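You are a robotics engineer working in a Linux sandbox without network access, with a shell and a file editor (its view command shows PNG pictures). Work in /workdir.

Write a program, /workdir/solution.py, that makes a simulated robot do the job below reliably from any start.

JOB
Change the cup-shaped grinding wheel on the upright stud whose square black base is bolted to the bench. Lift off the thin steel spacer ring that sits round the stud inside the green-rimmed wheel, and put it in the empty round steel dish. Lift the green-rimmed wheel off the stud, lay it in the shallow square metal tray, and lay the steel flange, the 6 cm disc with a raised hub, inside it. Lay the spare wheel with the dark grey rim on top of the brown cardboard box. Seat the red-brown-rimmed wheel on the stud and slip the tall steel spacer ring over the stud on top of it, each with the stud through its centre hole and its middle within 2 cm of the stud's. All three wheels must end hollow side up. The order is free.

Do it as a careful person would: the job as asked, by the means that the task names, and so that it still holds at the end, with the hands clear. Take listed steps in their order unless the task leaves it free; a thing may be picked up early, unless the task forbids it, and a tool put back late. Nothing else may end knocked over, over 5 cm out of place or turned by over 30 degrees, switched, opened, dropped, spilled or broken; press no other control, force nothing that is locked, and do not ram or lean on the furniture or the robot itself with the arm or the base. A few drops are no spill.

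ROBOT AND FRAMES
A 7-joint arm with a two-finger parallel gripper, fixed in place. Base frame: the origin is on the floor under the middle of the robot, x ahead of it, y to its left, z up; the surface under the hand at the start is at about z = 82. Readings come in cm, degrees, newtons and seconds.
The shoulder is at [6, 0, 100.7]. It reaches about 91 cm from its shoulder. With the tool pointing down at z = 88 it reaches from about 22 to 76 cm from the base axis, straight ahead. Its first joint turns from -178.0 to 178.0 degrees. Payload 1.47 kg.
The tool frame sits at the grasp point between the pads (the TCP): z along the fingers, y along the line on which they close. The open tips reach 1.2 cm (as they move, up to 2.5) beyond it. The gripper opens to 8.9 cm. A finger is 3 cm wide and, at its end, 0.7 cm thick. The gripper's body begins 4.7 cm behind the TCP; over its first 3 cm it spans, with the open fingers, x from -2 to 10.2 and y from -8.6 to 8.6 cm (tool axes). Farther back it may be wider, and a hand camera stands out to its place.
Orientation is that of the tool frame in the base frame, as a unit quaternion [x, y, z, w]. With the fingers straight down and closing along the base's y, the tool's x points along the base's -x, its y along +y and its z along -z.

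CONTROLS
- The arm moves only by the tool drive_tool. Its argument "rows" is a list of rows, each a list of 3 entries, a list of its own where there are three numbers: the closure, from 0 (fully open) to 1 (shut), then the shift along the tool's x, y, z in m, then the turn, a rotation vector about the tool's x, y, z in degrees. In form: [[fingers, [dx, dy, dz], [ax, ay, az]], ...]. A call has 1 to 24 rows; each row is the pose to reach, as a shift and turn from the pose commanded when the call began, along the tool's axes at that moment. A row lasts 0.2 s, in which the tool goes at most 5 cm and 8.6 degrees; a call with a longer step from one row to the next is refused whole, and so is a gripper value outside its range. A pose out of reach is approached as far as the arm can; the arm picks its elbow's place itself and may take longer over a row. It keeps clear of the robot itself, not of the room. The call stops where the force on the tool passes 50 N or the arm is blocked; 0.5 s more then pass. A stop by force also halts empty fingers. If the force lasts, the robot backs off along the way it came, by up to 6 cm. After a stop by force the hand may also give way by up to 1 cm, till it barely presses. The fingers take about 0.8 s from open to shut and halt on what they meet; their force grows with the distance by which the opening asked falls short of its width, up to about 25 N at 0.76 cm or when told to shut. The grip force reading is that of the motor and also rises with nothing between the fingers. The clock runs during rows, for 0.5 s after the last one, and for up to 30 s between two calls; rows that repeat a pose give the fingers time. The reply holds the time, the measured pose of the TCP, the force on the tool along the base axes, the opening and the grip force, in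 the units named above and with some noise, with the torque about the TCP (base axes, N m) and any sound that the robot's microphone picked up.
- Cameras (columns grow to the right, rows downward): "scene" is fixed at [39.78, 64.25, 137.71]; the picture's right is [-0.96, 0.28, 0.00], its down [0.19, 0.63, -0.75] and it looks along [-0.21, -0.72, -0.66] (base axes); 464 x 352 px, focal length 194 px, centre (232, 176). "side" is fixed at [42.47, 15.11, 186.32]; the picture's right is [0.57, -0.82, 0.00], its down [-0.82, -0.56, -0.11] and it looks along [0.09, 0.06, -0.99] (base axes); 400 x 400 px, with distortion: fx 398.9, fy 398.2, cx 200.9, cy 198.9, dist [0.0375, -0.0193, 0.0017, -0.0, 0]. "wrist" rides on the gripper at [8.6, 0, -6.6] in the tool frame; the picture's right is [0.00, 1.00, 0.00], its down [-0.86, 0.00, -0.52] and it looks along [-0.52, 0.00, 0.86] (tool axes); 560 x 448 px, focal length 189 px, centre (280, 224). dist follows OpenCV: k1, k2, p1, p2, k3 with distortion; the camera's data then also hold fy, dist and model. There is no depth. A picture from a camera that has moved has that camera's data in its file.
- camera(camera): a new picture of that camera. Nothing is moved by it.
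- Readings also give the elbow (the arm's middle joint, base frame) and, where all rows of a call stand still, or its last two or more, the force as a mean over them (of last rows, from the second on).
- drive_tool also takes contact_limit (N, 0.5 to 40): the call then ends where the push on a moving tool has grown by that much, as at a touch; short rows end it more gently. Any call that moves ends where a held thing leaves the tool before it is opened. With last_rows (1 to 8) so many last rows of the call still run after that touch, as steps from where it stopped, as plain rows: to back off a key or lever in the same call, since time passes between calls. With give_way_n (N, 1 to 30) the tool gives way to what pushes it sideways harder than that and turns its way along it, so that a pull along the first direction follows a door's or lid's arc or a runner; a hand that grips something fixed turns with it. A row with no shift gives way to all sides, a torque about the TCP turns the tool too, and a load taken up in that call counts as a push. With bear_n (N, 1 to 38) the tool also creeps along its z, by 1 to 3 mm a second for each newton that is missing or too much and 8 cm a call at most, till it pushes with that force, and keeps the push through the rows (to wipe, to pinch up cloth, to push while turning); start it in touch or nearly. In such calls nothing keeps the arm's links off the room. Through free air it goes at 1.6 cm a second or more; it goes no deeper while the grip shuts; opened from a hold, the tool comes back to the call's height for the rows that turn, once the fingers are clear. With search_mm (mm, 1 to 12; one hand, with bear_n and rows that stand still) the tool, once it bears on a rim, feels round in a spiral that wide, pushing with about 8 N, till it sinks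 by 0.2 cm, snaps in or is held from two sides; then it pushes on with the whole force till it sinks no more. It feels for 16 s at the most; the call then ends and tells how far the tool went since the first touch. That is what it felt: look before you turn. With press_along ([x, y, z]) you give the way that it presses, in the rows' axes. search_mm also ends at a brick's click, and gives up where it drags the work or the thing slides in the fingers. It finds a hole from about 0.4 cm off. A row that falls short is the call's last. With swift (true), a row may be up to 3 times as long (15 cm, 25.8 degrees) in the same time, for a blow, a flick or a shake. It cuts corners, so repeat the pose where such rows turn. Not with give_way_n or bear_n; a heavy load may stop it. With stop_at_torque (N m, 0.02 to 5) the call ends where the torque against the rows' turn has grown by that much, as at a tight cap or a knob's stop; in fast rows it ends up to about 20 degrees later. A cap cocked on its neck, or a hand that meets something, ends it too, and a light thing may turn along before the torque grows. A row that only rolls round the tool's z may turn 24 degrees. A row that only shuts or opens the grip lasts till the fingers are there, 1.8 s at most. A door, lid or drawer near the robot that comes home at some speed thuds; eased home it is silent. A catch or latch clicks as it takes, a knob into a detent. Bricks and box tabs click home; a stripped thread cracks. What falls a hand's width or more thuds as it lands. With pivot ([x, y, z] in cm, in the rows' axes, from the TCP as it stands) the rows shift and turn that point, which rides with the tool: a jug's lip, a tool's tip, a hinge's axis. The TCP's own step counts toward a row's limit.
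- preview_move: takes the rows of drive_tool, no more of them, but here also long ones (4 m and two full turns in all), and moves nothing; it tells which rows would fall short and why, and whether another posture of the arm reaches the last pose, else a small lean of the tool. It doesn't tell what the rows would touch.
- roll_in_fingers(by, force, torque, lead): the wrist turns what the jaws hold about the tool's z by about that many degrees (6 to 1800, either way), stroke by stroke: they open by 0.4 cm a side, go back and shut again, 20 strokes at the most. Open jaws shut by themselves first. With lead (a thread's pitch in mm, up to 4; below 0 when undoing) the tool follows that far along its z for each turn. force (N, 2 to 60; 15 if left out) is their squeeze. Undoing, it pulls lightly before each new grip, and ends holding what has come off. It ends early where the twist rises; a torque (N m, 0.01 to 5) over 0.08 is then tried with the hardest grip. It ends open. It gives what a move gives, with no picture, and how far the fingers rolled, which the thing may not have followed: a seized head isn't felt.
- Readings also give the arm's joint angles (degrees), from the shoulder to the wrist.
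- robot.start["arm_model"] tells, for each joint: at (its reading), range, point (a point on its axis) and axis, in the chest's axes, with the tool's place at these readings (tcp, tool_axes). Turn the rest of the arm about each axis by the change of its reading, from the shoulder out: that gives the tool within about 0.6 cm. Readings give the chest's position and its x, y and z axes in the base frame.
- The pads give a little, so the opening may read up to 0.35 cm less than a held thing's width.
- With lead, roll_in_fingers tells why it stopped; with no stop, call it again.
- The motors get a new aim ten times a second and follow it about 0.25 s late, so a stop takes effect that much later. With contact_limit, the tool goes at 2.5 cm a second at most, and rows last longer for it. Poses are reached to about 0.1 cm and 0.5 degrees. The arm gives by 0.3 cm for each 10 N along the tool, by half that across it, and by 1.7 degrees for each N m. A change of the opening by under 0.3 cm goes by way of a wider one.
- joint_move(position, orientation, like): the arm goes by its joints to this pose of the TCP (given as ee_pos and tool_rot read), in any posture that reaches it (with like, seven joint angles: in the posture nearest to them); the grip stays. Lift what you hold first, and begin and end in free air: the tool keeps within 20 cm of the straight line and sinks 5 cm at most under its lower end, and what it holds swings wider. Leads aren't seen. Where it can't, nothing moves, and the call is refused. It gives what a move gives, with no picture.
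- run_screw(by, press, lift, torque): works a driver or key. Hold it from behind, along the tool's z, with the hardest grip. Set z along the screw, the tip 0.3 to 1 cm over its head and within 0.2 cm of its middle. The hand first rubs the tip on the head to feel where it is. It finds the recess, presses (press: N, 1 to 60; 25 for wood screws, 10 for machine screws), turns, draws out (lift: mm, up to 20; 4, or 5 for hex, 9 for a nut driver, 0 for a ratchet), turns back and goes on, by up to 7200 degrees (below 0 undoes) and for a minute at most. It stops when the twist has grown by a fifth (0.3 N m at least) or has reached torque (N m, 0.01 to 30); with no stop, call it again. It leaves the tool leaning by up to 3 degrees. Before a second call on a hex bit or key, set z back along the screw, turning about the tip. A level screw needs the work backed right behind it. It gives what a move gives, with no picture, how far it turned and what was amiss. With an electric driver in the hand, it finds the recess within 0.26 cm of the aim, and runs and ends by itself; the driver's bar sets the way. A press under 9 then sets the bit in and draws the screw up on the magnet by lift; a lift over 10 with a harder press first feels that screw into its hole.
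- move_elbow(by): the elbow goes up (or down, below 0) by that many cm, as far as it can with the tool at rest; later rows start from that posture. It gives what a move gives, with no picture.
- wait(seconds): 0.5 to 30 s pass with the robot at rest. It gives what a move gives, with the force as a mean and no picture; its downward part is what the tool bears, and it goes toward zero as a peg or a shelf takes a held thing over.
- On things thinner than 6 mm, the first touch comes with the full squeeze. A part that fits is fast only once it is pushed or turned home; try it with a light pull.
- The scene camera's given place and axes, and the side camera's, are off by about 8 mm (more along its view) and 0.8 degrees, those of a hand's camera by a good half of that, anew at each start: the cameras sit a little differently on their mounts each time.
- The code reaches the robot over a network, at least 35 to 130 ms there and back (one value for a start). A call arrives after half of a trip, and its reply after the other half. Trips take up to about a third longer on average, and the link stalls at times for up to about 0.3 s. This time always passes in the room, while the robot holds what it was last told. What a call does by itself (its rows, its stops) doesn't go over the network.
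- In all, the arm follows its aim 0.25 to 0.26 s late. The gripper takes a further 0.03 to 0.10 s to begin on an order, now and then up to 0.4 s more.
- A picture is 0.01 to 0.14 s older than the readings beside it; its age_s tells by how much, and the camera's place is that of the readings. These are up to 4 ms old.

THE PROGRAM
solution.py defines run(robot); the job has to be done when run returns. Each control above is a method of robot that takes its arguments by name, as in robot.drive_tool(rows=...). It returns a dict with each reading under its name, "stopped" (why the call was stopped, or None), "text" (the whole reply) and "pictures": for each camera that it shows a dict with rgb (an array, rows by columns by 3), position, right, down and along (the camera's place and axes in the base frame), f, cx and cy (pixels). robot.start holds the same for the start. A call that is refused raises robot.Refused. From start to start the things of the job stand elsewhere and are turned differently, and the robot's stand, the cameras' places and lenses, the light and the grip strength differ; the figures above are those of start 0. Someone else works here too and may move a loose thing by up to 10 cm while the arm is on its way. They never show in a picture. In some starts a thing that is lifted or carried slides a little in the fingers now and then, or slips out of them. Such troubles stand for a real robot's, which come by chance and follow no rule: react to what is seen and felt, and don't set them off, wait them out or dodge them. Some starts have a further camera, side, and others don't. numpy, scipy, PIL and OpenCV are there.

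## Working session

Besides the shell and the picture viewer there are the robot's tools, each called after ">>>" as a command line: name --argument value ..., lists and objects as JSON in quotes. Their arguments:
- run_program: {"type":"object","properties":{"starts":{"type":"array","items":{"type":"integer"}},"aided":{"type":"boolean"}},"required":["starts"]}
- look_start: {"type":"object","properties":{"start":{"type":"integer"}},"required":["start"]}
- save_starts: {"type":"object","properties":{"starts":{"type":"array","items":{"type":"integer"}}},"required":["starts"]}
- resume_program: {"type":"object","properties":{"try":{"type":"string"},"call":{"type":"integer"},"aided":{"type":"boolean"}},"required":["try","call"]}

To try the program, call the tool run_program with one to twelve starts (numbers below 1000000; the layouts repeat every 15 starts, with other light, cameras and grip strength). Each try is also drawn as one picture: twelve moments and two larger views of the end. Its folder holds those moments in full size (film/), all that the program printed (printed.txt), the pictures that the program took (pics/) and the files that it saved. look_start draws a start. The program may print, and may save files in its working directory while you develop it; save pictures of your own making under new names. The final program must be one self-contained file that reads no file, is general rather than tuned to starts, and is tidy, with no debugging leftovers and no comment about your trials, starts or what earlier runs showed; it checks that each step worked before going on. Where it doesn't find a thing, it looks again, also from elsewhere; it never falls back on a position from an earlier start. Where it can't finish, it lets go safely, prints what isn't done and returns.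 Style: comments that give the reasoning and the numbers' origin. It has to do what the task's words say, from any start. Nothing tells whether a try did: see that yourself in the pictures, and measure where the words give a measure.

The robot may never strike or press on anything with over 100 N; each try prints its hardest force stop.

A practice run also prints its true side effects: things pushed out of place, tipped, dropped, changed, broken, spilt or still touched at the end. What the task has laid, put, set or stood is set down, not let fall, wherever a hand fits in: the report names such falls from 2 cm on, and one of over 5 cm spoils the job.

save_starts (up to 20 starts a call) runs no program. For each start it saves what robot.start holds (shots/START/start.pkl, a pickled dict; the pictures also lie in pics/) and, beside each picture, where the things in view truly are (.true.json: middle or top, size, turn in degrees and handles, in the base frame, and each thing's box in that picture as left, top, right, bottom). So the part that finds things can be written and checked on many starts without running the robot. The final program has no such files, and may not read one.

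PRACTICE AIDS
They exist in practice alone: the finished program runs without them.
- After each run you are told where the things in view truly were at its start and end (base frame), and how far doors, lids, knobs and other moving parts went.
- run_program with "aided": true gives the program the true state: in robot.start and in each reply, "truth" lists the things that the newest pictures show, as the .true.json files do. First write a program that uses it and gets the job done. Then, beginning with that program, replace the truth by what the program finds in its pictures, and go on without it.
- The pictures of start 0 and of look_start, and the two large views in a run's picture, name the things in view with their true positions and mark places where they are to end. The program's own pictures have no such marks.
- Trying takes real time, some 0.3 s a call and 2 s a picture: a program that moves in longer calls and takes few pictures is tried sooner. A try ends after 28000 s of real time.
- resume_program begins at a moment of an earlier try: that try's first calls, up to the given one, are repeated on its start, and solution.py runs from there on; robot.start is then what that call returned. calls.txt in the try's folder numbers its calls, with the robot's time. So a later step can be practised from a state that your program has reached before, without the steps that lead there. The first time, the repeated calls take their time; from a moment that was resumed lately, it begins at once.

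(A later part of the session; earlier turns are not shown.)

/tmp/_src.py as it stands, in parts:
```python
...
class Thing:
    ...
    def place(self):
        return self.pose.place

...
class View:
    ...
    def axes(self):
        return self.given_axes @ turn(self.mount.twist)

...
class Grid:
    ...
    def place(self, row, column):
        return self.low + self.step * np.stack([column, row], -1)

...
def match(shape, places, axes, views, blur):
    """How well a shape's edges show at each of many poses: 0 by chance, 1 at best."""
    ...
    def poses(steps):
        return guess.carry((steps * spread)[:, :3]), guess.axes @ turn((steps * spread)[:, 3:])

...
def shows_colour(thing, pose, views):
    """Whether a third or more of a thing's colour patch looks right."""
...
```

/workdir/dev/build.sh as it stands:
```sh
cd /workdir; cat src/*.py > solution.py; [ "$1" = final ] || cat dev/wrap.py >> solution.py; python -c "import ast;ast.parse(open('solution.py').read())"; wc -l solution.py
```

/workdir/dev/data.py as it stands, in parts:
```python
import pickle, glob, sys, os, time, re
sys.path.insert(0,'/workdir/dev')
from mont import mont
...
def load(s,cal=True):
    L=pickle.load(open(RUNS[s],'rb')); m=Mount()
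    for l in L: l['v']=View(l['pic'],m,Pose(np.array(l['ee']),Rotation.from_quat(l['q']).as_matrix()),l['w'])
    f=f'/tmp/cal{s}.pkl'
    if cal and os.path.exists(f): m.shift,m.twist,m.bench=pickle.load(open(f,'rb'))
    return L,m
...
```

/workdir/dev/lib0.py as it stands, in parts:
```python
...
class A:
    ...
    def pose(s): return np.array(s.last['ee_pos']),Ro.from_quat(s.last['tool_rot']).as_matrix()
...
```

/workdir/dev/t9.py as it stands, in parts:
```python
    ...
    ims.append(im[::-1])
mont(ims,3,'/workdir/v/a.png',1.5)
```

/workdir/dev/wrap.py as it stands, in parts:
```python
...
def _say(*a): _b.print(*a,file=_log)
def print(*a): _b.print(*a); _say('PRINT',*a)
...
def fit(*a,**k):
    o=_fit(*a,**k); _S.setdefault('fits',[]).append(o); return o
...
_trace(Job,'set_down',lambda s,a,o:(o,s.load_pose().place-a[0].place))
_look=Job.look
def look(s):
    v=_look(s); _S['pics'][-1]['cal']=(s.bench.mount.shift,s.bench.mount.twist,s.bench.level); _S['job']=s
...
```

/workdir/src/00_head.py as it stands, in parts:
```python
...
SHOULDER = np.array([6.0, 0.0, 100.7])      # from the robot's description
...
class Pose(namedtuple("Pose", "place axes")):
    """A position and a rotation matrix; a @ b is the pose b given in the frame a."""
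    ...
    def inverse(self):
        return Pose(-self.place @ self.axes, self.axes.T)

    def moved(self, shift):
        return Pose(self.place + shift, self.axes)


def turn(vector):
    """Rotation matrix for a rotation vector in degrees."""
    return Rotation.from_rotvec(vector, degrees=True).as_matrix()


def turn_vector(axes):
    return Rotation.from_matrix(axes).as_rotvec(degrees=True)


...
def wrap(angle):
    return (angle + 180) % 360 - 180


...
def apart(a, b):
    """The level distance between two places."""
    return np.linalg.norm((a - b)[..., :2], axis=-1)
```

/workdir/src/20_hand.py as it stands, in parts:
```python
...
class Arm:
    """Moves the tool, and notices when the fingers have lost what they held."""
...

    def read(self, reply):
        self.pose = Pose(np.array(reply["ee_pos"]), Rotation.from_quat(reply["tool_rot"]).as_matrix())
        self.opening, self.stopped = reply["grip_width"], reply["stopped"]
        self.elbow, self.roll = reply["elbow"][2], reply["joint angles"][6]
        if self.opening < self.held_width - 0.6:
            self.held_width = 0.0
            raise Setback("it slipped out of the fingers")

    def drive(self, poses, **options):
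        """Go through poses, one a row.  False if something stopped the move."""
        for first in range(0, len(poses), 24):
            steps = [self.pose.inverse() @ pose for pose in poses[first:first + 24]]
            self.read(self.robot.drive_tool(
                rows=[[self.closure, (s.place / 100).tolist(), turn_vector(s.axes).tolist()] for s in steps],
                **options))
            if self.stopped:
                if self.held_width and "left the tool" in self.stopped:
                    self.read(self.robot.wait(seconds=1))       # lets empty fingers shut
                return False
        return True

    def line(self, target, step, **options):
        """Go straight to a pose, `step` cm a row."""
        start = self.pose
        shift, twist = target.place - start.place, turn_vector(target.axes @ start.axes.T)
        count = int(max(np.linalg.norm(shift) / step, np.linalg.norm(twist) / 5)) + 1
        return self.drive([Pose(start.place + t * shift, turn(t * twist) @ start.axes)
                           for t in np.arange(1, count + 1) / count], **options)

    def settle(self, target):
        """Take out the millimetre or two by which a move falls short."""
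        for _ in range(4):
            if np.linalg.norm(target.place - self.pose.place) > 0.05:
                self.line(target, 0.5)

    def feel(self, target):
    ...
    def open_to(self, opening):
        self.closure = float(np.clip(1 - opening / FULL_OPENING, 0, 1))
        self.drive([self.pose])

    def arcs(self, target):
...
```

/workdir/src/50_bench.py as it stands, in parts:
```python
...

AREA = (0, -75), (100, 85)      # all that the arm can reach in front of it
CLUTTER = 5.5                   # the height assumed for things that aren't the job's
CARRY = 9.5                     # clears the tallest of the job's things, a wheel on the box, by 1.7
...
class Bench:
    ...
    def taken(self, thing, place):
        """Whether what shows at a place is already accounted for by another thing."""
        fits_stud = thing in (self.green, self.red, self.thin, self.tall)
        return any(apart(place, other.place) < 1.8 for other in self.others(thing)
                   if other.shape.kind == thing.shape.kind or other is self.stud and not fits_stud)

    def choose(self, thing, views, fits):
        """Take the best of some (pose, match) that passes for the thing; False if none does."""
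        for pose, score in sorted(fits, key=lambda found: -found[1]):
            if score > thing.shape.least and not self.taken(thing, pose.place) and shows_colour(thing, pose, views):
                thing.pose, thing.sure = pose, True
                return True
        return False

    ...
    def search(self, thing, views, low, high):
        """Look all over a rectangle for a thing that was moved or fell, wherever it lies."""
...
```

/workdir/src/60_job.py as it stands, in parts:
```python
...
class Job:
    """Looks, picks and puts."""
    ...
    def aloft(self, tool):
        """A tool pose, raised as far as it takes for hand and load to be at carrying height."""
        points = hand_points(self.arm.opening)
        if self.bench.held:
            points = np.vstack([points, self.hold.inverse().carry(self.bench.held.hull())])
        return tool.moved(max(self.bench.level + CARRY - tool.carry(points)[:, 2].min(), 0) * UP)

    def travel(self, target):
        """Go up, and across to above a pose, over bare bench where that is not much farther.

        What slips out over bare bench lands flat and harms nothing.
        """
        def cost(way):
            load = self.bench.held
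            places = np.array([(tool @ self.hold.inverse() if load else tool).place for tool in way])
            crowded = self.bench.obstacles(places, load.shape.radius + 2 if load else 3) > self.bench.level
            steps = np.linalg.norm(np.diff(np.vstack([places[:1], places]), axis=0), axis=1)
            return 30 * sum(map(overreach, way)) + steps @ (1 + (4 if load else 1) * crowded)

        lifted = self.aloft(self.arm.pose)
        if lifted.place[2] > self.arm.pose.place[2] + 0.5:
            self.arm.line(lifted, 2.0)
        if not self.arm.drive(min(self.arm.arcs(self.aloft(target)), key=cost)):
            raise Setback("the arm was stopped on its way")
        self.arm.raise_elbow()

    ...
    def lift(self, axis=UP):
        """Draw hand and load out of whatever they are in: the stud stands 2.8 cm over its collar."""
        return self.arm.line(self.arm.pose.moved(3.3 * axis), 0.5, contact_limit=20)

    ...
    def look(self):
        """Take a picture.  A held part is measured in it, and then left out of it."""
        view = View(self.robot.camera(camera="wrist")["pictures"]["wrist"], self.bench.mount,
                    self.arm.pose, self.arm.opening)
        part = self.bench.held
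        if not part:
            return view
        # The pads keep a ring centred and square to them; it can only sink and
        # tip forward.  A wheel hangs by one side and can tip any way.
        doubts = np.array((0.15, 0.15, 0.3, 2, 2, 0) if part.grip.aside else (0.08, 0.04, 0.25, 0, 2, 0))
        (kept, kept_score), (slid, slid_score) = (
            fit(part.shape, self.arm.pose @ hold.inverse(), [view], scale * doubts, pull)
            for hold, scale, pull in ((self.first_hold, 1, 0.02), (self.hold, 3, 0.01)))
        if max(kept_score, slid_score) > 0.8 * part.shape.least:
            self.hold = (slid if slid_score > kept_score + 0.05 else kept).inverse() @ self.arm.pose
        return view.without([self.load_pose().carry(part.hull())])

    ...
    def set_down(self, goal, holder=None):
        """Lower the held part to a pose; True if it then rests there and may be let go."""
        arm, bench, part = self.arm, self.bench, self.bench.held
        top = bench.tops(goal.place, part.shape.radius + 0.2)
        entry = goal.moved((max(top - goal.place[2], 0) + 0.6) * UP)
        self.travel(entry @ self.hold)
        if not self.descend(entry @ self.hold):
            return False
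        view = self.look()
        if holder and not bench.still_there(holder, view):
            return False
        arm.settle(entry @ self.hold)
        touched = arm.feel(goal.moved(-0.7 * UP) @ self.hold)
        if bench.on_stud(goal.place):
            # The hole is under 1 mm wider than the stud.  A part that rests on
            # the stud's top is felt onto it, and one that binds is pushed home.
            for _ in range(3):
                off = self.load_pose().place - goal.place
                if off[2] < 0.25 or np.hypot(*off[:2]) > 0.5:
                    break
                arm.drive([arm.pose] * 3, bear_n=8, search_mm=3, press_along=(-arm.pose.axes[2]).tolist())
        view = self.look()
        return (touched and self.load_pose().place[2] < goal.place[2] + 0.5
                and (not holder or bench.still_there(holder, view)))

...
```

```bash
cd /workdir && python - <<'EOF'
import re
def sub(path, old, new):
    s=open(path).read(); assert s.count(old)==1,(path,old,s.count(old)); open(path,'w').write(s.replace(old,new))
sub('src/00_head.py','''        return Pose(self.place + shift, self.axes)
''','''        return Pose(self.place + shift, self.axes)

    def toward(self, other, share):
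        """The pose that share of the way to another."""
        twist = turn_vector(other.axes @ self.axes.T)
        return Pose(self.place + share * (other.place - self.place), turn(share * twist) @ self.axes)
''')
sub('src/20_hand.py','''    def read(self, reply):
        self.pose = Pose(np.array(reply["ee_pos"]), Rotation.from_quat(reply["tool_rot"]).as_matrix())
        self.opening, self.stopped = reply["grip_width"], reply["stopped"]
        self.elbow, self.roll = reply["elbow"][2], reply["joint angles"][6]
''','''    def read(self, reply, meant=None):
        self.pose = Pose(np.array(reply["ee_pos"]), Rotation.from_quat(reply["tool_rot"]).as_matrix())
        self.opening, self.stopped = reply["grip_width"], reply["stopped"]
        self.elbow, self.roll = reply["elbow"][2], reply["joint angles"][6]
        # Rows count from the commanded pose, which isn't reported.  The arm ends
        # within 0.1 cm of it, anew each time, so the readings are averaged in.
        reached = meant and not self.stopped and np.linalg.norm(meant.place - self.pose.place) < 0.5
        self.aim = meant.toward(self.pose, 0.4) if reached else self.pose
''')
sub('src/20_hand.py','''            steps = [self.pose.inverse() @ pose for pose in poses[first:first + 24]]
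            self.read(self.robot.drive_tool(
                rows=[[self.closure, (s.place / 100).tolist(), turn_vector(s.axes).tolist()] for s in steps],
                **options))
''','''            batch = poses[first:first + 24]
            steps = [self.aim.inverse() @ pose for pose in batch]
            rows = [[self.closure, (step.place / 100).tolist(), turn_vector(step.axes).tolist()] for step in steps]
            self.read(self.robot.drive_tool(rows=rows, **options), batch[-1])
''')
sub('src/20_hand.py','''        start = self.pose
        shift, twist = target.place - start.place, turn_vector(target.axes @ start.axes.T)
        count = int(max(np.linalg.norm(shift) / step, np.linalg.norm(twist) / 5)) + 1
        return self.drive([Pose(start.place + t * shift, turn(t * twist) @ start.axes)
                           for t in np.arange(1, count + 1) / count], **options)

    def settle(self, target):
        """Take out the millimetre or two by which a move falls short."""
        for _ in range(4):
            if np.linalg.norm(target.place - self.pose.place) > 0.05:
                self.line(target, 0.5)
''','''        way = self.aim.inverse() @ target
        count = int(max(np.linalg.norm(way.place) / step, np.linalg.norm(turn_vector(way.axes)) / 5)) + 1
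        return self.drive([self.aim.toward(target, row / count) for row in range(1, count + 1)], **options)

    def settle(self, target):
        """Take out the millimetre or two by which a move falls short."""
        for _ in range(3):
            if np.linalg.norm(target.place - self.aim.place) > 0.04:
                self.line(target, 0.5)
''')
sub('src/20_hand.py','''        self.drive([self.pose])
''','''        self.drive([self.aim])
''')
sub('src/20_hand.py','''        start = self.pose
        first, last''','''        start = self.aim
        first, last''')
sub('src/60_job.py','''        lifted = self.aloft(self.arm.pose)
        if lifted.place[2] > self.arm.pose.place[2] + 0.5:''','''        lifted = self.aloft(self.arm.aim)
        if lifted.place[2] > self.arm.aim.place[2] + 0.5:''')
sub('src/60_job.py','self.arm.line(self.arm.pose.moved(3.3 * axis)','self.arm.line(self.arm.aim.moved(3.3 * axis)')
sub('src/60_job.py','arm.drive([arm.pose] * 3, bear_n=8','arm.drive([arm.aim] * 3, bear_n=8')
sub('src/60_job.py','''        doubts = np.array((0.15, 0.15, 0.3, 2, 2, 0) if part.grip.aside else (0.08, 0.04, 0.25, 0, 2, 0))
        (kept, kept_score), (slid, slid_score) = (
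            fit(part.shape, self.arm.pose @ hold.inverse(), [view], scale * doubts, pull)
            for hold, scale, pull in ((self.first_hold, 1, 0.02), (self.hold, 3, 0.01)))
        if max(kept_score, slid_score) > 0.8 * part.shape.least:
            self.hold = (slid if slid_score > kept_score + 0.05 else kept).inverse() @ self.arm.pose
''','''        doubts = np.array((0.12, 0.12, 0.15, 1.5, 1.5, 0) if part.grip.aside else (0.06, 0.04, 0.1, 0, 1, 0))
        (kept, kept_score), (slid, slid_score) = (
            fit(part.shape, self.arm.pose @ hold.inverse(), [view], scale * doubts, pull)
            for hold, scale, pull in ((self.first_hold, 1, 0.02), (self.hold, 5, 0.01)))
        if max(kept_score, slid_score) > 0.8 * part.shape.least:
            self.hold = (slid if slid_score > kept_score + 0.07 else kept).inverse() @ self.arm.pose
''')
sub('src/50_bench.py','''            if score > thing.shape.least and not self.taken(thing, pose.place) and shows_colour(thing, pose, views):
''','''            if (score > thing.shape.least and apart(pose.place, SHOULDER) < REACH
                    and not self.taken(thing, pose.place) and shows_colour(thing, pose, views)):
''')
sub('src/50_bench.py','''AREA = (0, -75), (100, 85)      # all that the arm can reach in front of it
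''','''REACH = 84                      # from the shoulder, with the hand tilted as far as it goes here
AREA = (0, -75), (100, 85)      # that reach in front of the robot, and the things at its edge
''')
# wrapper: log aim error
sub('dev/wrap.py','''_look=Job.look
''','''_read=Arm.read
def read(s,reply,meant=None):
    if meant and not reply['stopped']:
        p=Pose(np.array(reply["ee_pos"]), Rotation.from_quat(reply["tool_rot"]).as_matrix())
        _say('  #   dev',p.place-meant.place,turn_vector(p.axes@meant.axes.T),'elbow',reply['elbow'][2],np.round(reply['joint angles']))
    _read(s,reply,meant)
Arm.read=read
_look=Job.look
''')
EOF
cat > dev/brief.py <<'EOF'
import sys,glob,re,os
# brief summary of runs: python dev/brief.py 010 [starts]
for d in sorted(glob.glob('/workdir/runs/%s_start*'%sys.argv[1]),key=lambda d:int(d.split('start')[1])):
    if len(sys.argv)>2 and d.split('start')[1] not in sys.argv[2:]: continue
    print('==',os.path.basename(d))
    if not os.path.exists(d+'/log.txt'): print(open(d+'/printed.txt').read()); continue
    L=open(d+'/log.txt').read().split('\n'); n=0; cur=''; first=True; se=[]; mins={}; maxF=0
    for l in L:
        m=re.match(r'  #(\d+) ',l)
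        if m:
            n=int(m.group(1))
            if 'search_mm' in l: se.append('%s#%d'%(cur.split()[0],n))
            f=re.search(r'F \[(.*?)\]',l)
            if f:
                F=sum(float(x)**2 for x in f.group(1).split(','))**.5
                if F>14: print('   #%d force %.0f'%(n,F),cur)
            st=re.search(r' w [\d.]+ (.+)',l)
            if st and 'changed by as much' not in st.group(1): print('   #%d'%n,st.group(1))
            continue
        if l.startswith('  #'): continue
        if l.startswith('> pick'): cur=l[7:]; first=False
        if l.startswith(('PRINT','END','Traceback','  File','> seek','> free')) or 'False' in l or 'Error' in l or (l.startswith('< choose') and not first) or (l.startswith('> survey') and not first): print('  #%d'%n,l[:230].replace('array',''))
        if l.startswith('   load'):
            v=[float(x) for x in re.findall(r'-?\d+\.\d*',l)]
            e=re.search(r'err \[(.*?)\]',l); e=[abs(float(x)) for x in e.group(1).split()] if e else [0]
            if max(map(abs,v[2:5]))>.3 or max(map(abs,v[5:8]))>4 or max(e)>.3: print('  #%d'%n,cur.split()[0],l.strip())
        if l.startswith('< check') and 'True' in l:
            e=re.search(r'err \[(.*?)\]',l); e=[abs(float(x)) for x in e.group(1).split()] if e else [0]
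            if max(e)>.3: print('  #%d'%n,l)
            k=l.split()[2]; mins[k]=min(mins.get(k,1),float(re.search(r'True ([\d.]+)',l).group(1)))
    print('  searches',se,'min',' '.join('%s %.2f'%(k[:5],v) for k,v in mins.items()))
EOF
sh dev/build.sh
```

```text
1232 solution.py
```

>>> run_program --starts '[1,4,9,11]' --aided true

```text
start 1: the program ran to its end; ended at 348 s after 200 calls; force stops 0; side effects: none; picture: runs/010_start1/film.png
truly, at the start (base frame, cm): spacer ring middle [71.0, 25.0, 87.3], turned -90.0 degrees; steel parts dish middle [33.5, -5.6, 84.1], turned -140.0 degrees; cup wheel middle [71.0, 25.0, 87.6], turned -90.0 degrees; weighing tray middle [31.5, 27.5, 82.9], turned 76.0 degrees; wheel flange middle [43.4, 10.2, 82.8], turned 76.0 degrees; cup wheel middle [26.8, 12.9, 83.6], turned -85.0 degrees; wheel box middle [40.8, 47.6, 84.2], turned 67.0 degrees; cup wheel middle [57.6, -8.5, 83.6], turned -172.0 degrees; mounting stud seat top [71.0, 25.0, 86.0], turned -90.0 degrees; spacer ring middle [65.4, 5.8, 83.0], turned -164.0 degrees; setting block middle [68.0, -24.9, 83.2], turned -86.0 degrees; knurled flange nut middle [73.0, -7.9, 84.4], turned -90.0 degrees
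truly, at the end (base frame, cm): spacer ring middle [33.5, -5.5, 83.8], turned -112.0 degrees; steel parts dish middle [33.5, -5.6, 84.1], turned -140.0 degrees; cup wheel middle [31.7, 27.4, 84.0], turned -106.0 degrees; weighing tray middle [31.5, 27.5, 82.9], turned 76.0 degrees; wheel flange middle [31.7, 27.4, 84.1], turned 107.0 degrees; cup wheel middle [40.8, 47.6, 88.1], turned -81.0 degrees; wheel box middle [40.8, 47.6, 84.2], turned 67.0 degrees; cup wheel middle [71.0, 25.0, 87.6], turned -114.0 degrees; mounting stud seat top [71.0, 25.0, 86.0], turned -90.0 degrees; spacer ring middle [71.0, 25.0, 87.9], turned -130.0 degrees; sponge middle [53.5, 45.1, 83.6]; felt dauber middle [35.0, 63.0, 86.2], turned -90.0 degrees; degreaser bottle middle [35.0, 72.8, 93.2], turned -90.0 degrees; left bench drawer middle [37.3, 31.0, 70.9], slid to 0.0 (shut 0.0, open 36.0); oil pad tin middle [68.0, 45.1, 83.5], turned -90.0 degrees; measuring jug middle [68.0, 61.1, 89.2], turned 110.0 degrees
truly, parts that move: left bench drawer slides from 0 (shut) to 360 (open) mm: 0 at the start, 0 to 0 on the way, 0 at the end; near grinder main switch turns from 0 (shut) to 90 (open) degrees: 0 at the start, 0 to 0 on the way, 0 at the end; near grinder start button slides from 0 (shut) to 4 (open) mm: -0 at the start, -0 to -0 on the way, -0 at the end; near grinder emergency stop slides from 0 (shut) to 7 (open) mm: 0 at the start, 0 to 0 on the way, 0 at the end; near grinder lamp switch turns from 0 (shut) to 60 (open) degrees: 0 at the start, 0 to 0 on the way, 0 at the end
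thin ring: it slipped out of the fingers
tall ring: it isn't where it was
All six parts were seen in their places.

start 4: the program ran to its end; ended at 423 s after 247 calls; force stops 0; side effects: none; picture: runs/010_start4/film.png
truly, at the start (base frame, cm): spacer ring middle [71.0, 25.0, 87.3], turned -90.0 degrees; steel parts dish middle [42.2, -14.2, 84.1], turned -57.0 degrees; cup wheel middle [71.0, 25.0, 87.6], turned -90.0 degrees; weighing tray middle [57.0, 35.7, 82.9], turned -9.0 degrees; wheel flange middle [43.8, 23.3, 82.8], turned 130.0 degrees; cup wheel middle [24.7, 21.3, 83.6], turned -105.0 degrees; wheel box middle [32.0, 45.3, 84.2], turned -86.0 degrees; cup wheel middle [60.9, 14.0, 83.6], turned 168.0 degrees; mounting stud seat top [71.0, 25.0, 86.0], turned -90.0 degrees; spacer ring middle [47.4, 2.8, 83.0], turned 147.0 degrees; setting block middle [64.4, -18.0, 83.2], turned -86.0 degrees; knurled flange nut middle [69.4, -1.0, 84.4], turned -90.0 degrees
truly, at the end (base frame, cm): spacer ring middle [42.1, -14.1, 83.8], turned -164.0 degrees; steel parts dish middle [42.2, -14.2, 84.1], turned -57.0 degrees; cup wheel middle [57.2, 35.5, 84.0], turned -108.0 degrees; weighing tray middle [57.0, 35.7, 82.9], turned -9.0 degrees; wheel flange middle [57.2, 35.6, 84.1], turned 139.0 degrees; cup wheel middle [32.1, 45.3, 88.1], turned -90.0 degrees; wheel box middle [32.0, 45.3, 84.2], turned -86.0 degrees; cup wheel middle [71.0, 25.0, 87.6], turned -157.0 degrees; mounting stud seat top [71.0, 25.0, 86.0], turned -90.0 degrees; spacer ring middle [71.0, 25.0, 87.9], turned 158.0 degrees; felt dauber middle [35.0, 63.0, 86.2], turned -90.0 degrees; sponge middle [49.9, 52.0, 83.6]; left bench drawer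 middle [37.3, 31.0, 70.9], slid to 0.0 (shut 0.0, open 36.0); degreaser bottle middle [35.0, 72.8, 93.2], turned -90.0 degrees; oil pad tin middle [64.4, 52.0, 83.5], turned -90.0 degrees
truly, parts that move: left bench drawer slides from 0 (shut) to 360 (open) mm: 0 at the start, 0 to 0 on the way, 0 at the end; near grinder main switch turns from 0 (shut) to 90 (open) degrees: 0 at the start, 0 to 0 on the way, 0 at the end; near grinder lamp switch turns from 0 (shut) to 60 (open) degrees: 0 at the start, 0 to 0 on the way, 0 at the end; near grinder emergency stop slides from 0 (shut) to 7 (open) mm: 0 at the start, 0 to 0 on the way, 0 at the end
thin ring: it slipped out of the fingers
thin ring: it slipped out of the fingers
grey-rimmed wheel: it slipped out of the fingers
grey-rimmed wheel: it slipped out of the fingers
All six parts were seen in their places.

start 9: the program ran to its end; ended at 413 s after 222 calls; force stops 0; side effects: none; picture: runs/010_start9/film.png
truly, at the start (base frame, cm): spacer ring middle [76.0, 0.0, 87.3], turned -90.0 degrees; steel parts dish middle [43.9, -26.0, 84.1], turned 103.0 degrees; cup wheel middle [76.0, 0.0, 87.6], turned -90.0 degrees; weighing tray middle [68.3, 13.7, 82.9], turned 4.0 degrees; wheel flange middle [61.3, -3.1, 82.8], turned 1.0 degrees; cup wheel middle [46.9, 1.7, 83.6], turned 145.0 degrees; wheel box middle [40.4, 18.6, 84.2], turned -17.0 degrees; cup wheel middle [64.9, -31.2, 83.6], turned 105.0 degrees; mounting stud seat top [76.0, 0.0, 86.0], turned -90.0 degrees; spacer ring middle [84.7, 13.4, 83.0], turned -126.0 degrees; felt dauber middle [40.0, 38.0, 86.2], turned -90.0 degrees; degreaser bottle trigger middle [40.0, 50.9, 100.0], turned to -0.0 degrees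 (shut 0.0, open 20.0); degreaser bottle middle [40.0, 47.8, 93.2], turned -90.0 degrees; sponge middle [64.5, 27.0, 83.6]
truly, at the end (base frame, cm): spacer ring middle [43.9, -25.9, 83.8], turned -117.0 degrees; steel parts dish middle [43.9, -26.0, 84.1], turned 103.0 degrees; cup wheel middle [68.4, 13.5, 84.0], turned -93.0 degrees; weighing tray middle [68.3, 13.7, 82.9], turned 4.0 degrees; wheel flange middle [68.4, 13.5, 84.1], turned 18.0 degrees; cup wheel middle [40.3, 18.7, 88.1], turned 174.0 degrees; wheel box middle [40.4, 18.6, 84.2], turned -17.0 degrees; cup wheel middle [76.0, 0.0, 87.6], turned 166.0 degrees; mounting stud seat top [76.0, 0.0, 86.0], turned -90.0 degrees; spacer ring middle [76.0, 0.0, 87.9], turned -136.0 degrees; felt dauber middle [40.0, 38.0, 86.2], turned -90.0 degrees; left bench drawer middle [42.3, 6.0, 70.9], slid to 0.0 (shut 0.0, open 36.0); degreaser bottle middle [40.0, 47.8, 93.2], turned -90.0 degrees; degreaser bottle trigger middle [40.0, 50.9, 100.0], turned to -0.0 degrees (shut 0.0, open 20.0); sponge middle [64.5, 27.0, 83.6]
truly, parts that move: degreaser bottle trigger turns from 0 (shut) to 20 (open) degrees: -0 at the start, -0 to -0 on the way, -0 at the end; near grinder main switch turns from 0 (shut) to 90 (open) degrees: 0 at the start, 0 to 0 on the way, 0 at the end; left bench drawer slides from 0 (shut) to 360 (open) mm: 0 at the start, 0 to 0 on the way, 0 at the end; near grinder stop button slides from 0 (shut) to 4 (open) mm: -0 at the start, -0 to -0 on the way, -0 at the end; near grinder lamp switch turns from 0 (shut) to 60 (open) degrees: 0 at the start, 0 to 0 on the way, 0 at the end
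thin ring: it slipped out of the fingers
thin ring: it slipped out of the fingers
flange: it slipped out of the fingers
All six parts were seen in their places.

start 11: the program ran to its end; ended at 474 s after 272 calls; force stops 0; side effects: none; picture: runs/010_start11/film.png
truly, at the start (base frame, cm): spacer ring middle [71.0, 25.0, 87.3], turned -90.0 degrees; steel parts dish middle [52.0, -8.5, 84.1], turned 168.0 degrees; cup wheel middle [71.0, 25.0, 87.6], turned -90.0 degrees; weighing tray middle [51.0, 32.0, 82.9], turned 174.0 degrees; wheel flange middle [42.1, 11.5, 82.8], turned -150.0 degrees; cup wheel middle [26.3, 16.9, 83.6], turned -81.0 degrees; wheel box middle [27.4, 36.5, 84.2], turned 82.0 degrees; cup wheel middle [61.2, 10.6, 83.6], turned 25.0 degrees; mounting stud seat top [71.0, 25.0, 86.0], turned -90.0 degrees; spacer ring middle [76.5, 15.3, 83.0], turned -87.0 degrees; felt dauber middle [35.0, 63.0, 86.2], turned -90.0 degrees; sponge middle [53.5, 47.2, 83.6]
truly, at the end (base frame, cm): spacer ring middle [52.0, -8.4, 83.8], turned -121.0 degrees; steel parts dish middle [52.0, -8.5, 84.1], turned 168.0 degrees; cup wheel middle [50.8, 32.4, 84.0], turned -46.0 degrees; weighing tray middle [51.0, 32.0, 82.9], turned 174.0 degrees; wheel flange middle [50.9, 32.4, 84.1], turned -129.0 degrees; cup wheel middle [27.4, 36.5, 88.1], turned -62.0 degrees; wheel box middle [27.4, 36.5, 84.2], turned 82.0 degrees; cup wheel middle [71.0, 25.0, 87.6], turned 4.0 degrees; mounting stud seat top [71.0, 25.0, 86.0], turned -90.0 degrees; spacer ring middle [71.0, 15.9, 83.0], turned -86.0 degrees; left bench drawer middle [37.3, 31.0, 70.9], slid to 0.0 (shut 0.0, open 36.0); felt dauber middle [35.0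, 63.0, 86.2], turned -90.0 degrees; sponge middle [53.5, 47.2, 83.6]; degreaser bottle middle [35.0, 72.8, 93.2], turned -90.0 degrees
truly, parts that move: left bench drawer slides from 0 (shut) to 360 (open) mm: 0 at the start, 0 to 0 on the way, 0 at the end; near grinder main switch turns from 0 (shut) to 90 (open) degrees: 0 at the start, 0 to 0 on the way, 0 at the end; near grinder start button slides from 0 (shut) to 4 (open) mm: -0 at the start, -0 to -0 on the way, -0 at the end; near grinder stop button slides from 0 (shut) to 4 (open) mm: -0 at the start, -0 to -0 on the way, -0 at the end
flange: it slipped out of the fingers
tall ring: it isn't where it was
tall ring: it isn't where it was
tall ring: it isn't where it was
tall ring: it isn't where it was
tall ring: it isn't where it was
tall ring: it isn't where it was
tall ring: it isn't where it was
tall ring: it isn't where it was
tall ring: it isn't where it was
Not done: tall ring to the red-brown-rimmed wheel
```

```bash
cd /workdir && python dev/brief.py 010 | cut -c1-210 | head -150
```

```text
== 010_start1
   #31 stopped in row 15: the held thing left the tool; the commanded pose is
  #31 PRINT thin ring: it slipped out of the fingers
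  #31 > free_hand
  #33 > seek thin ring
  #33 > seek_nearby thin ring
  #39 < choose thin ring True (([56.68,  4.19, 81.96]), ([-0.,  0.,  0.]), 'err [ 0.08 -0.01 -0.04] tilt 0') | [(0.65, [56.7, 4.2, 82.0]), (0.65, [56.7, 4.2, 82.0]), (0.62, [56.7, 4.2, 81.9]), (0.62, [56.7, 4.2
   #123 stopped in row 3: it sank and bears again, or is held from two sides; 
  #133 < check tall ring False 0.06 [66.58  6.27 81.96] err [-8.02 -0.63 -0.04] tilt 0 cpu 0.1
  #133 PRINT tall ring: it isn't where it was
  #133 > free_hand
  #135 > seek tall ring
  #135 > seek_nearby tall ring
  #142 < choose tall ring True (([74.57,  6.94, 81.96]), ([ 0.,  0., -0.]), 'err [-0.03  0.04 -0.04] tilt 0') | [(0.67, [74.6, 6.9, 82.0]), (0.67, [74.6, 6.9, 82.0]), (0.66, [74.6, 7.0, 81.8]), (0.66, [74.6, 7.
  #200 PRINT All six parts were seen in their places.
  #200 END 347.9 cpu 42.592990005
  searches ['red-brown-rimmed#123', 'tall#161'] min thin 0.55 dish 0.58 green 0.61 tray 0.78 flang 0.62 red-b 0.70 stud 0.80 tall 0.61 grey- 0.63 box 0.80
== 010_start4
   #31 stopped in row 20: the held thing left the tool; the commanded pose is
  #31 PRINT thin ring: it slipped out of the fingers
  #31 > free_hand
  #33 > seek thin ring
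  #33 > seek_nearby thin ring
  #40 < choose thin ring True (([42.47, 11.22, 81.88]), ([-0.,  0.,  0.]), 'err [-0.03 -0.08 -0.12] tilt 0') | [(0.66, [42.5, 11.2, 81.9]), (0.66, [42.5, 11.2, 81.9]), (0.65, [42.4, 11.1, 82.1]), (0.65, [42.4, 
  #51 PRINT thin ring: it slipped out of the fingers
  #51 > free_hand
  #53 > seek thin ring
  #53 > seek_nearby thin ring
  #60 < choose thin ring True (([42.42, 11.04, 81.88]), ([-0.,  0.,  0.]), 'err [-0.08 -0.06 -0.12] tilt 0') | [(0.71, [42.4, 11.0, 81.9]), (0.71, [42.4, 11.0, 81.9]), (0.71, [42.4, 11.0, 81.9]), (0.69, [42.4, 
   #146 stopped in row 3: it sank and bears again, or is held from two sides; 
   #147 stopped in row 3: it sank and bears again, or is held from two sides; 
   #169 stopped in row 3: it sank and bears again, or is held from two sides; 
  #184 PRINT grey-rimmed wheel: it slipped out of the fingers
  #184 > free_hand
  #186 > seek grey-rimmed wheel
  #186 > seek_nearby grey-rimmed wheel
  #195 < choose grey-rimmed wheel True (([24.46, 21.21, 81.88]), ([-0.,  0.,  0.]), 'err [-0.04  0.01 -0.07] tilt 0') | [(0.6, [24.5, 21.2, 81.9]), (0.6, [24.5, 21.2, 81.9]), (0.6, [24.5, 21.2, 81.9]), (0.59, [
   #206 stopped in row 10: the held thing left the tool; the commanded pose is
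  #206 PRINT grey-rimmed wheel: it slipped out of the fingers
  #206 > free_hand
  #208 > seek grey-rimmed wheel
  #208 > seek_nearby grey-rimmed wheel
  #214 < choose grey-rimmed wheel True (([33.24, 24.76, 81.88]), ([ 0., -0.,  0.]), 'err [-0.06 -0.04 -0.07] tilt 0') | [(0.6, [33.2, 24.8, 81.9]), (0.6, [33.2, 24.8, 81.9]), (0.6, [33.2, 24.8, 82.1]), (0.6, [3
  #247 PRINT All six parts were seen in their places.
  #247 END 422.7 cpu 48.019011683
  searches ['red-brown-rimmed#146', 'red-brown-rimmed#147', 'tall#169'] min thin 0.54 dish 0.57 green 0.60 tray 0.77 flang 0.66 red-b 0.71 stud 0.81 tall 0.61 grey- 0.62 box 0.77
== 010_start9
   #29 stopped in row 12: the held thing left the tool; the commanded pose is
  #29 PRINT thin ring: it slipped out of the fingers
  #29 > free_hand
  #31 > seek thin ring
  #31 > seek_nearby thin ring
  #37 < choose thin ring True (([ 66.25, -15.03,  82.03]), ([-0.,  0.,  0.]), 'err [-0.05 -0.03  0.03] tilt 0') | [(0.68, [66.2, -15.0, 82.0]), (0.68, [66.2, -15.0, 82.0]), (0.68, [66.3, -15.0, 81.8]), (0.68, [
   #44 stopped in row 7: the held thing left the tool; the commanded pose is 
  #44 PRINT thin ring: it slipped out of the fingers
  #44 > free_hand
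  #46 > seek thin ring
  #46 > seek_nearby thin ring
  #53 < choose thin ring True (([ 66.26, -15.12,  82.03]), ([ 0.,  0., -0.]), 'err [-0.04 -0.02  0.03] tilt 0') | [(0.73, [66.3, -15.1, 82.0]), (0.73, [66.3, -15.1, 82.0]), (0.73, [66.3, -15.1, 82.0]), (0.72, [
   #107 stopped in row 7: the held thing left the tool; the commanded pose is 
  #107 PRINT flange: it slipped out of the fingers
  #107 > free_hand
  #109 > seek flange
  #109 > seek_nearby flange
  #116 < choose flange True (([61.27, -3.03, 82.03]), ([-0.,  0.,  0.]), 'err [ 0.07 -0.03  0.03] tilt 0') | [(0.67, [61.3, -3.0, 82.0]), (0.67, [61.3, -3.0, 82.0]), (0.67, [61.3, -3.0, 82.0]), (0.65, [61.3, -3
   #158 stopped in row 3: it sank and bears again, or is held from two sides; 
  #176 tall load 0.56 0.56 slid [-0.01  0.04  0.03] [-0.    0.12 -0.  ] err [0.18 0.03 0.43] tilt 1
  #179 tall load 0.50 0.53 slid [ 0.01  0.03 -0.07] [ 0.   -0.43  0.  ] err [0.1  0.08 0.31] tilt 1
   #182 stopped in row 3: it sank and bears again, or is held from two sides; 
   #183 stopped in row 3: it sank and bears again, or is held from two sides; 
   #184 stopped in row 3: it sank and bears again, or is held from two sides; 
  #222 PRINT All six parts were seen in their places.
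  #222 END 413.1 cpu 47.130103076
  searches ['red-brown-rimmed#158', 'red-brown-rimmed#159', 'tall#182', 'tall#183', 'tall#184'] min thin 0.57 dish 0.59 green 0.60 tray 0.77 flang 0.64 red-b 0.70 stud 0.78 tall 0.62 grey- 0.62 box 0.78
== 010_start11
   #76 stopped in row 3: the held thing left the tool; the commanded pose is 
  #76 PRINT flange: it slipped out of the fingers
  #76 > free_hand
  #78 > seek flange
  #78 > seek_nearby flange
  #84 < choose flange True (([41.99, 11.67, 81.96]), ([ 0.,  0., -0.]), 'err [-0.11  0.07 -0.04] tilt 0') | [(0.67, [42.0, 11.7, 82.0]), (0.67, [42.0, 11.7, 82.0]), (0.63, [42.0, 11.7, 81.9]), (0.63, [42.0, 11.
   #122 stopped in row 3: it sank and bears again, or is held from two sides; 
  #133 < check tall ring False 0.17 [76.06 16.66 81.96] err [ 5.06  0.76 -0.04] tilt 0 cpu 0.1
  #133 PRINT tall ring: it isn't where it was
  #133 > free_hand
  #135 > seek tall ring
  #135 > seek_nearby tall ring
  #142 < choose tall ring True (([70.96, 16.01, 81.96]), ([-0., -0.,  0.]), 'err [-0.04  0.11 -0.04] tilt 0') | [(0.77, [71.0, 16.0, 82.0]), (0.77, [71.0, 16.0, 82.0]), (0.76, [71.0, 16.0, 81.8]), (0.76, [71.0,
  #146 < check tall ring False 0.18 [70.49 16.62 81.96] err [-0.51  0.72 -0.04] tilt 0 cpu 0.1
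  #146 PRINT tall ring: it isn't where it was
  #146 > free_hand
  #148 > seek tall ring
  #148 > seek_nearby tall ring
  #155 < choose tall ring True (([70.97, 15.99, 81.96]), ([0., 0., 0.]), 'err [-0.03  0.09 -0.04] tilt 0') | [(0.77, [71.0, 16.0, 82.0]), (0.77, [71.0, 16.0, 82.0]), (0.77, [71.0, 16.0, 82.0]), (0.74, [70.9, 16
  #159 < check tall ring False 0.18 [70.43 16.61 81.96] err [-0.57  0.71 -0.04] tilt 0 cpu 0.1
  #159 PRINT tall ring: it isn't where it was
  #159 > free_hand
  #161 > seek tall ring
  #161 > seek_nearby tall ring
  #168 < choose tall ring True (([70.96, 15.96, 81.96]), ([0., 0., 0.]), 'err [-0.04  0.06 -0.04] tilt 0') | [(0.78, [71.0, 16.0, 82.0]), (0.77, [71.0, 16.0, 82.0]), (0.77, [71.0, 16.0, 82.0]), (0.74, [70.9, 16
  #172 < check tall ring False 0.19 [70.78 16.65 81.96] err [-0.22  0.75 -0.04] tilt 0 cpu 0.1
  #172 PRINT tall ring: it isn't where it was
  #172 > free_hand
  #174 > seek tall ring
  #174 > seek_nearby tall ring
  #181 < choose tall ring True (([70.97, 15.98, 81.96]), ([ 0.,  0., -0.]), 'err [-0.03  0.08 -0.04] tilt 0') | [(0.77, [71.0, 16.0, 82.0]), (0.77, [71.0, 16.0, 82.0]), (0.77, [71.0, 16.0, 82.0]), (0.74, [70.9,
  #185 < check tall ring False 0.21 [70.93 15.97 81.96] err [-0.07  0.07 -0.04] tilt 0 cpu 0.1
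  #185 PRINT tall ring: it isn't where it was
  #185 > free_hand
  #187 > seek tall ring
  #187 > seek_nearby tall ring
  #194 < choose tall ring True (([70.97, 15.98, 81.96]), ([-0.,  0.,  0.]), 'err [-0.03  0.08 -0.04] tilt 0') | [(0.78, [71.0, 16.0, 82.0]), (0.78, [71.0, 16.0, 82.0]), (0.78, [71.0, 16.0, 82.0]), (0.75, [70.9,
  #198 < check tall ring False 0.28 [70.92 16.03 81.96] err [-0.08  0.13 -0.04] tilt 0 cpu 0.1
  #198 PRINT tall ring: it isn't where it was
  #198 > free_hand
  #200 > seek tall ring
  #200 > seek_nearby tall ring
  #207 < choose tall ring True (([70.96, 16.  , 81.96]), ([-0.,  0.,  0.]), 'err [-0.04  0.1  -0.04] tilt 0') | [(0.77, [71.0, 16.0, 82.0]), (0.77, [71.0, 16.0, 82.0]), (0.77, [71.0, 16.0, 82.0]), (0.74, [70.9,
  #211 < check tall ring False 0.21 [70.64 16.76 81.96] err [-0.36  0.86 -0.04] tilt 0 cpu 0.1
  #211 PRINT tall ring: it isn't where it was
  #211 > free_hand
  #213 > seek tall ring
  #213 > seek_nearby tall ring
  #220 < choose tall ring True (([70.97, 15.99, 81.96]), ([0., 0., 0.]), 'err [-0.03  0.09 -0.04] tilt 0') | [(0.78, [71.0, 16.0, 82.0]), (0.78, [71.0, 16.0, 82.0]), (0.77, [71.0, 16.0, 82.0]), (0.74, [70.9, 16
  #224 < check tall ring False 0.19 [70.81 16.78 81.96] err [-0.19  0.88 -0.04] tilt 0 cpu 0.1
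  #224 PRINT tall ring: it isn't where it was
  #224 > free_hand
  #226 > seek tall ring
  #226 > seek_nearby tall ring
  #233 < choose tall ring True (([70.99, 15.98, 81.96]), ([-0.,  0.,  0.]), 'err [-0.01  0.08 -0.04] tilt 0') | [(0.78, [71.0, 16.0, 82.0]), (0.78, [71.0, 16.0, 82.0]), (0.78, [71.0, 16.0, 82.0]), (0.75, [70.9,
  #238 < check tall ring False 0.21 [70.62 16.65 81.96] err [-0.38  0.75 -0.04] tilt 0 cpu 0.1
  #238 PRINT tall ring: it isn't where it was
  #238 > free_hand
  #255 grey-rimmed load 0.78 0.79 slid [-0.14  0.01 -0.49] [-0.79  0.33  0.  ] err [-0.03  0.09 -0.01] tilt 0
  #258 grey-rimmed load 0.79 0.79 slid [-0.16  0.01 -0.49] [-0.68  0.3   0.  ] err [-0.02  0.05 -0.06] tilt 0
  #272 PRINT Not done: tall ring to the red-brown-rimmed wheel
  #272 END 473.7 cpu 57.110669429
  searches ['red-brown-rimmed#122'] min thin 0.61 dish 0.58 green 0.56 tray 0.80 flang 0.60 red-b 0.67 stud 0.75 tall 0.75 grey- 0.62 box 0.77
```

```bash
cd /workdir && cat > dev/pic.py <<'EOF'
import sys,pickle,cv2,numpy as np
sys.path.insert(0,'/workdir/dev')
# python dev/pic.py 010_start11 n1 n2 ...  -> v/a.png (pictures taken at or just before these calls)
P=pickle.load(open('/workdir/runs/%s/pics.pkl'%sys.argv[1],'rb'))
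ims=[]
for n in sys.argv[2:]:
    p=[p for p in P if p['n']<=int(n)][-1]; im=cv2.imdecode(p['png'],1)[...,::-1].copy()
    cv2.putText(im,'#%d'%p['n'],(5,20),0,0.6,(0,0,255),2); ims.append(im)
c=min(len(ims),2 if len(ims)<=4 else 3)
while len(ims)%c: ims.append(0*ims[0])
cv2.imwrite('/workdir/v/a.png',np.vstack([np.hstack(ims[i:i+c]) for i in range(0,len(ims),c)]))
EOF
python dev/pic.py 010_start11 142 146; awk '/#143 /,/#147 /' runs/010_start11/log.txt | cut -c1-200; grep plan_hold runs/010_start11/log.txt | grep tall | head -3
```

```text
  #143 drive 7  t 249.6 [70.98, 15.84, 94.09] F [-0.2, 0.0, 0.1] w 5.0 
  #   dev [ 0.02 -0.06  0.07] [-0.11 -0.11 -0.39] elbow 118.71 [  8.  43.   8.  60.  -2.  76. -75.]
  #144 pic 43
< check tall ring True 0.76 [70.95 15.97 81.96] err [-0.05  0.07 -0.04] tilt 0 cpu 0.1
  #145 drive 14 {'contact_limit': 5} t 254.0 [70.91, 16.01, 87.22] F [0.3, -0.4, 0.6] w 5.0 
  #   dev [-0.04  0.16 -0.1 ] [-0.11 -0.13  0.25] elbow 118.17 [  8.  45.   8.  68.  -2.  66. -75.]
  #146 pic 44
< check tall ring False 0.18 [70.49 16.62 81.96] err [-0.51  0.72 -0.04] tilt 0 cpu 0.1
PRINT tall ring: it isn't where it was
> free_hand
  #147 drive 1  t 255.2 [70.91, 16.0, 87.21] F [0.2, 0.2, 0.1] w 5.94 
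< plan_hold tall ring red-brown-rimmed wheel tilt 12 side 0 turn -45 cpu 0.6
< plan_hold tall ring red-brown-rimmed wheel tilt 4 side 0 turn 75 cpu 0.6
< plan_hold tall ring red-brown-rimmed wheel tilt 4 side 0 turn 75 cpu 0.6
```

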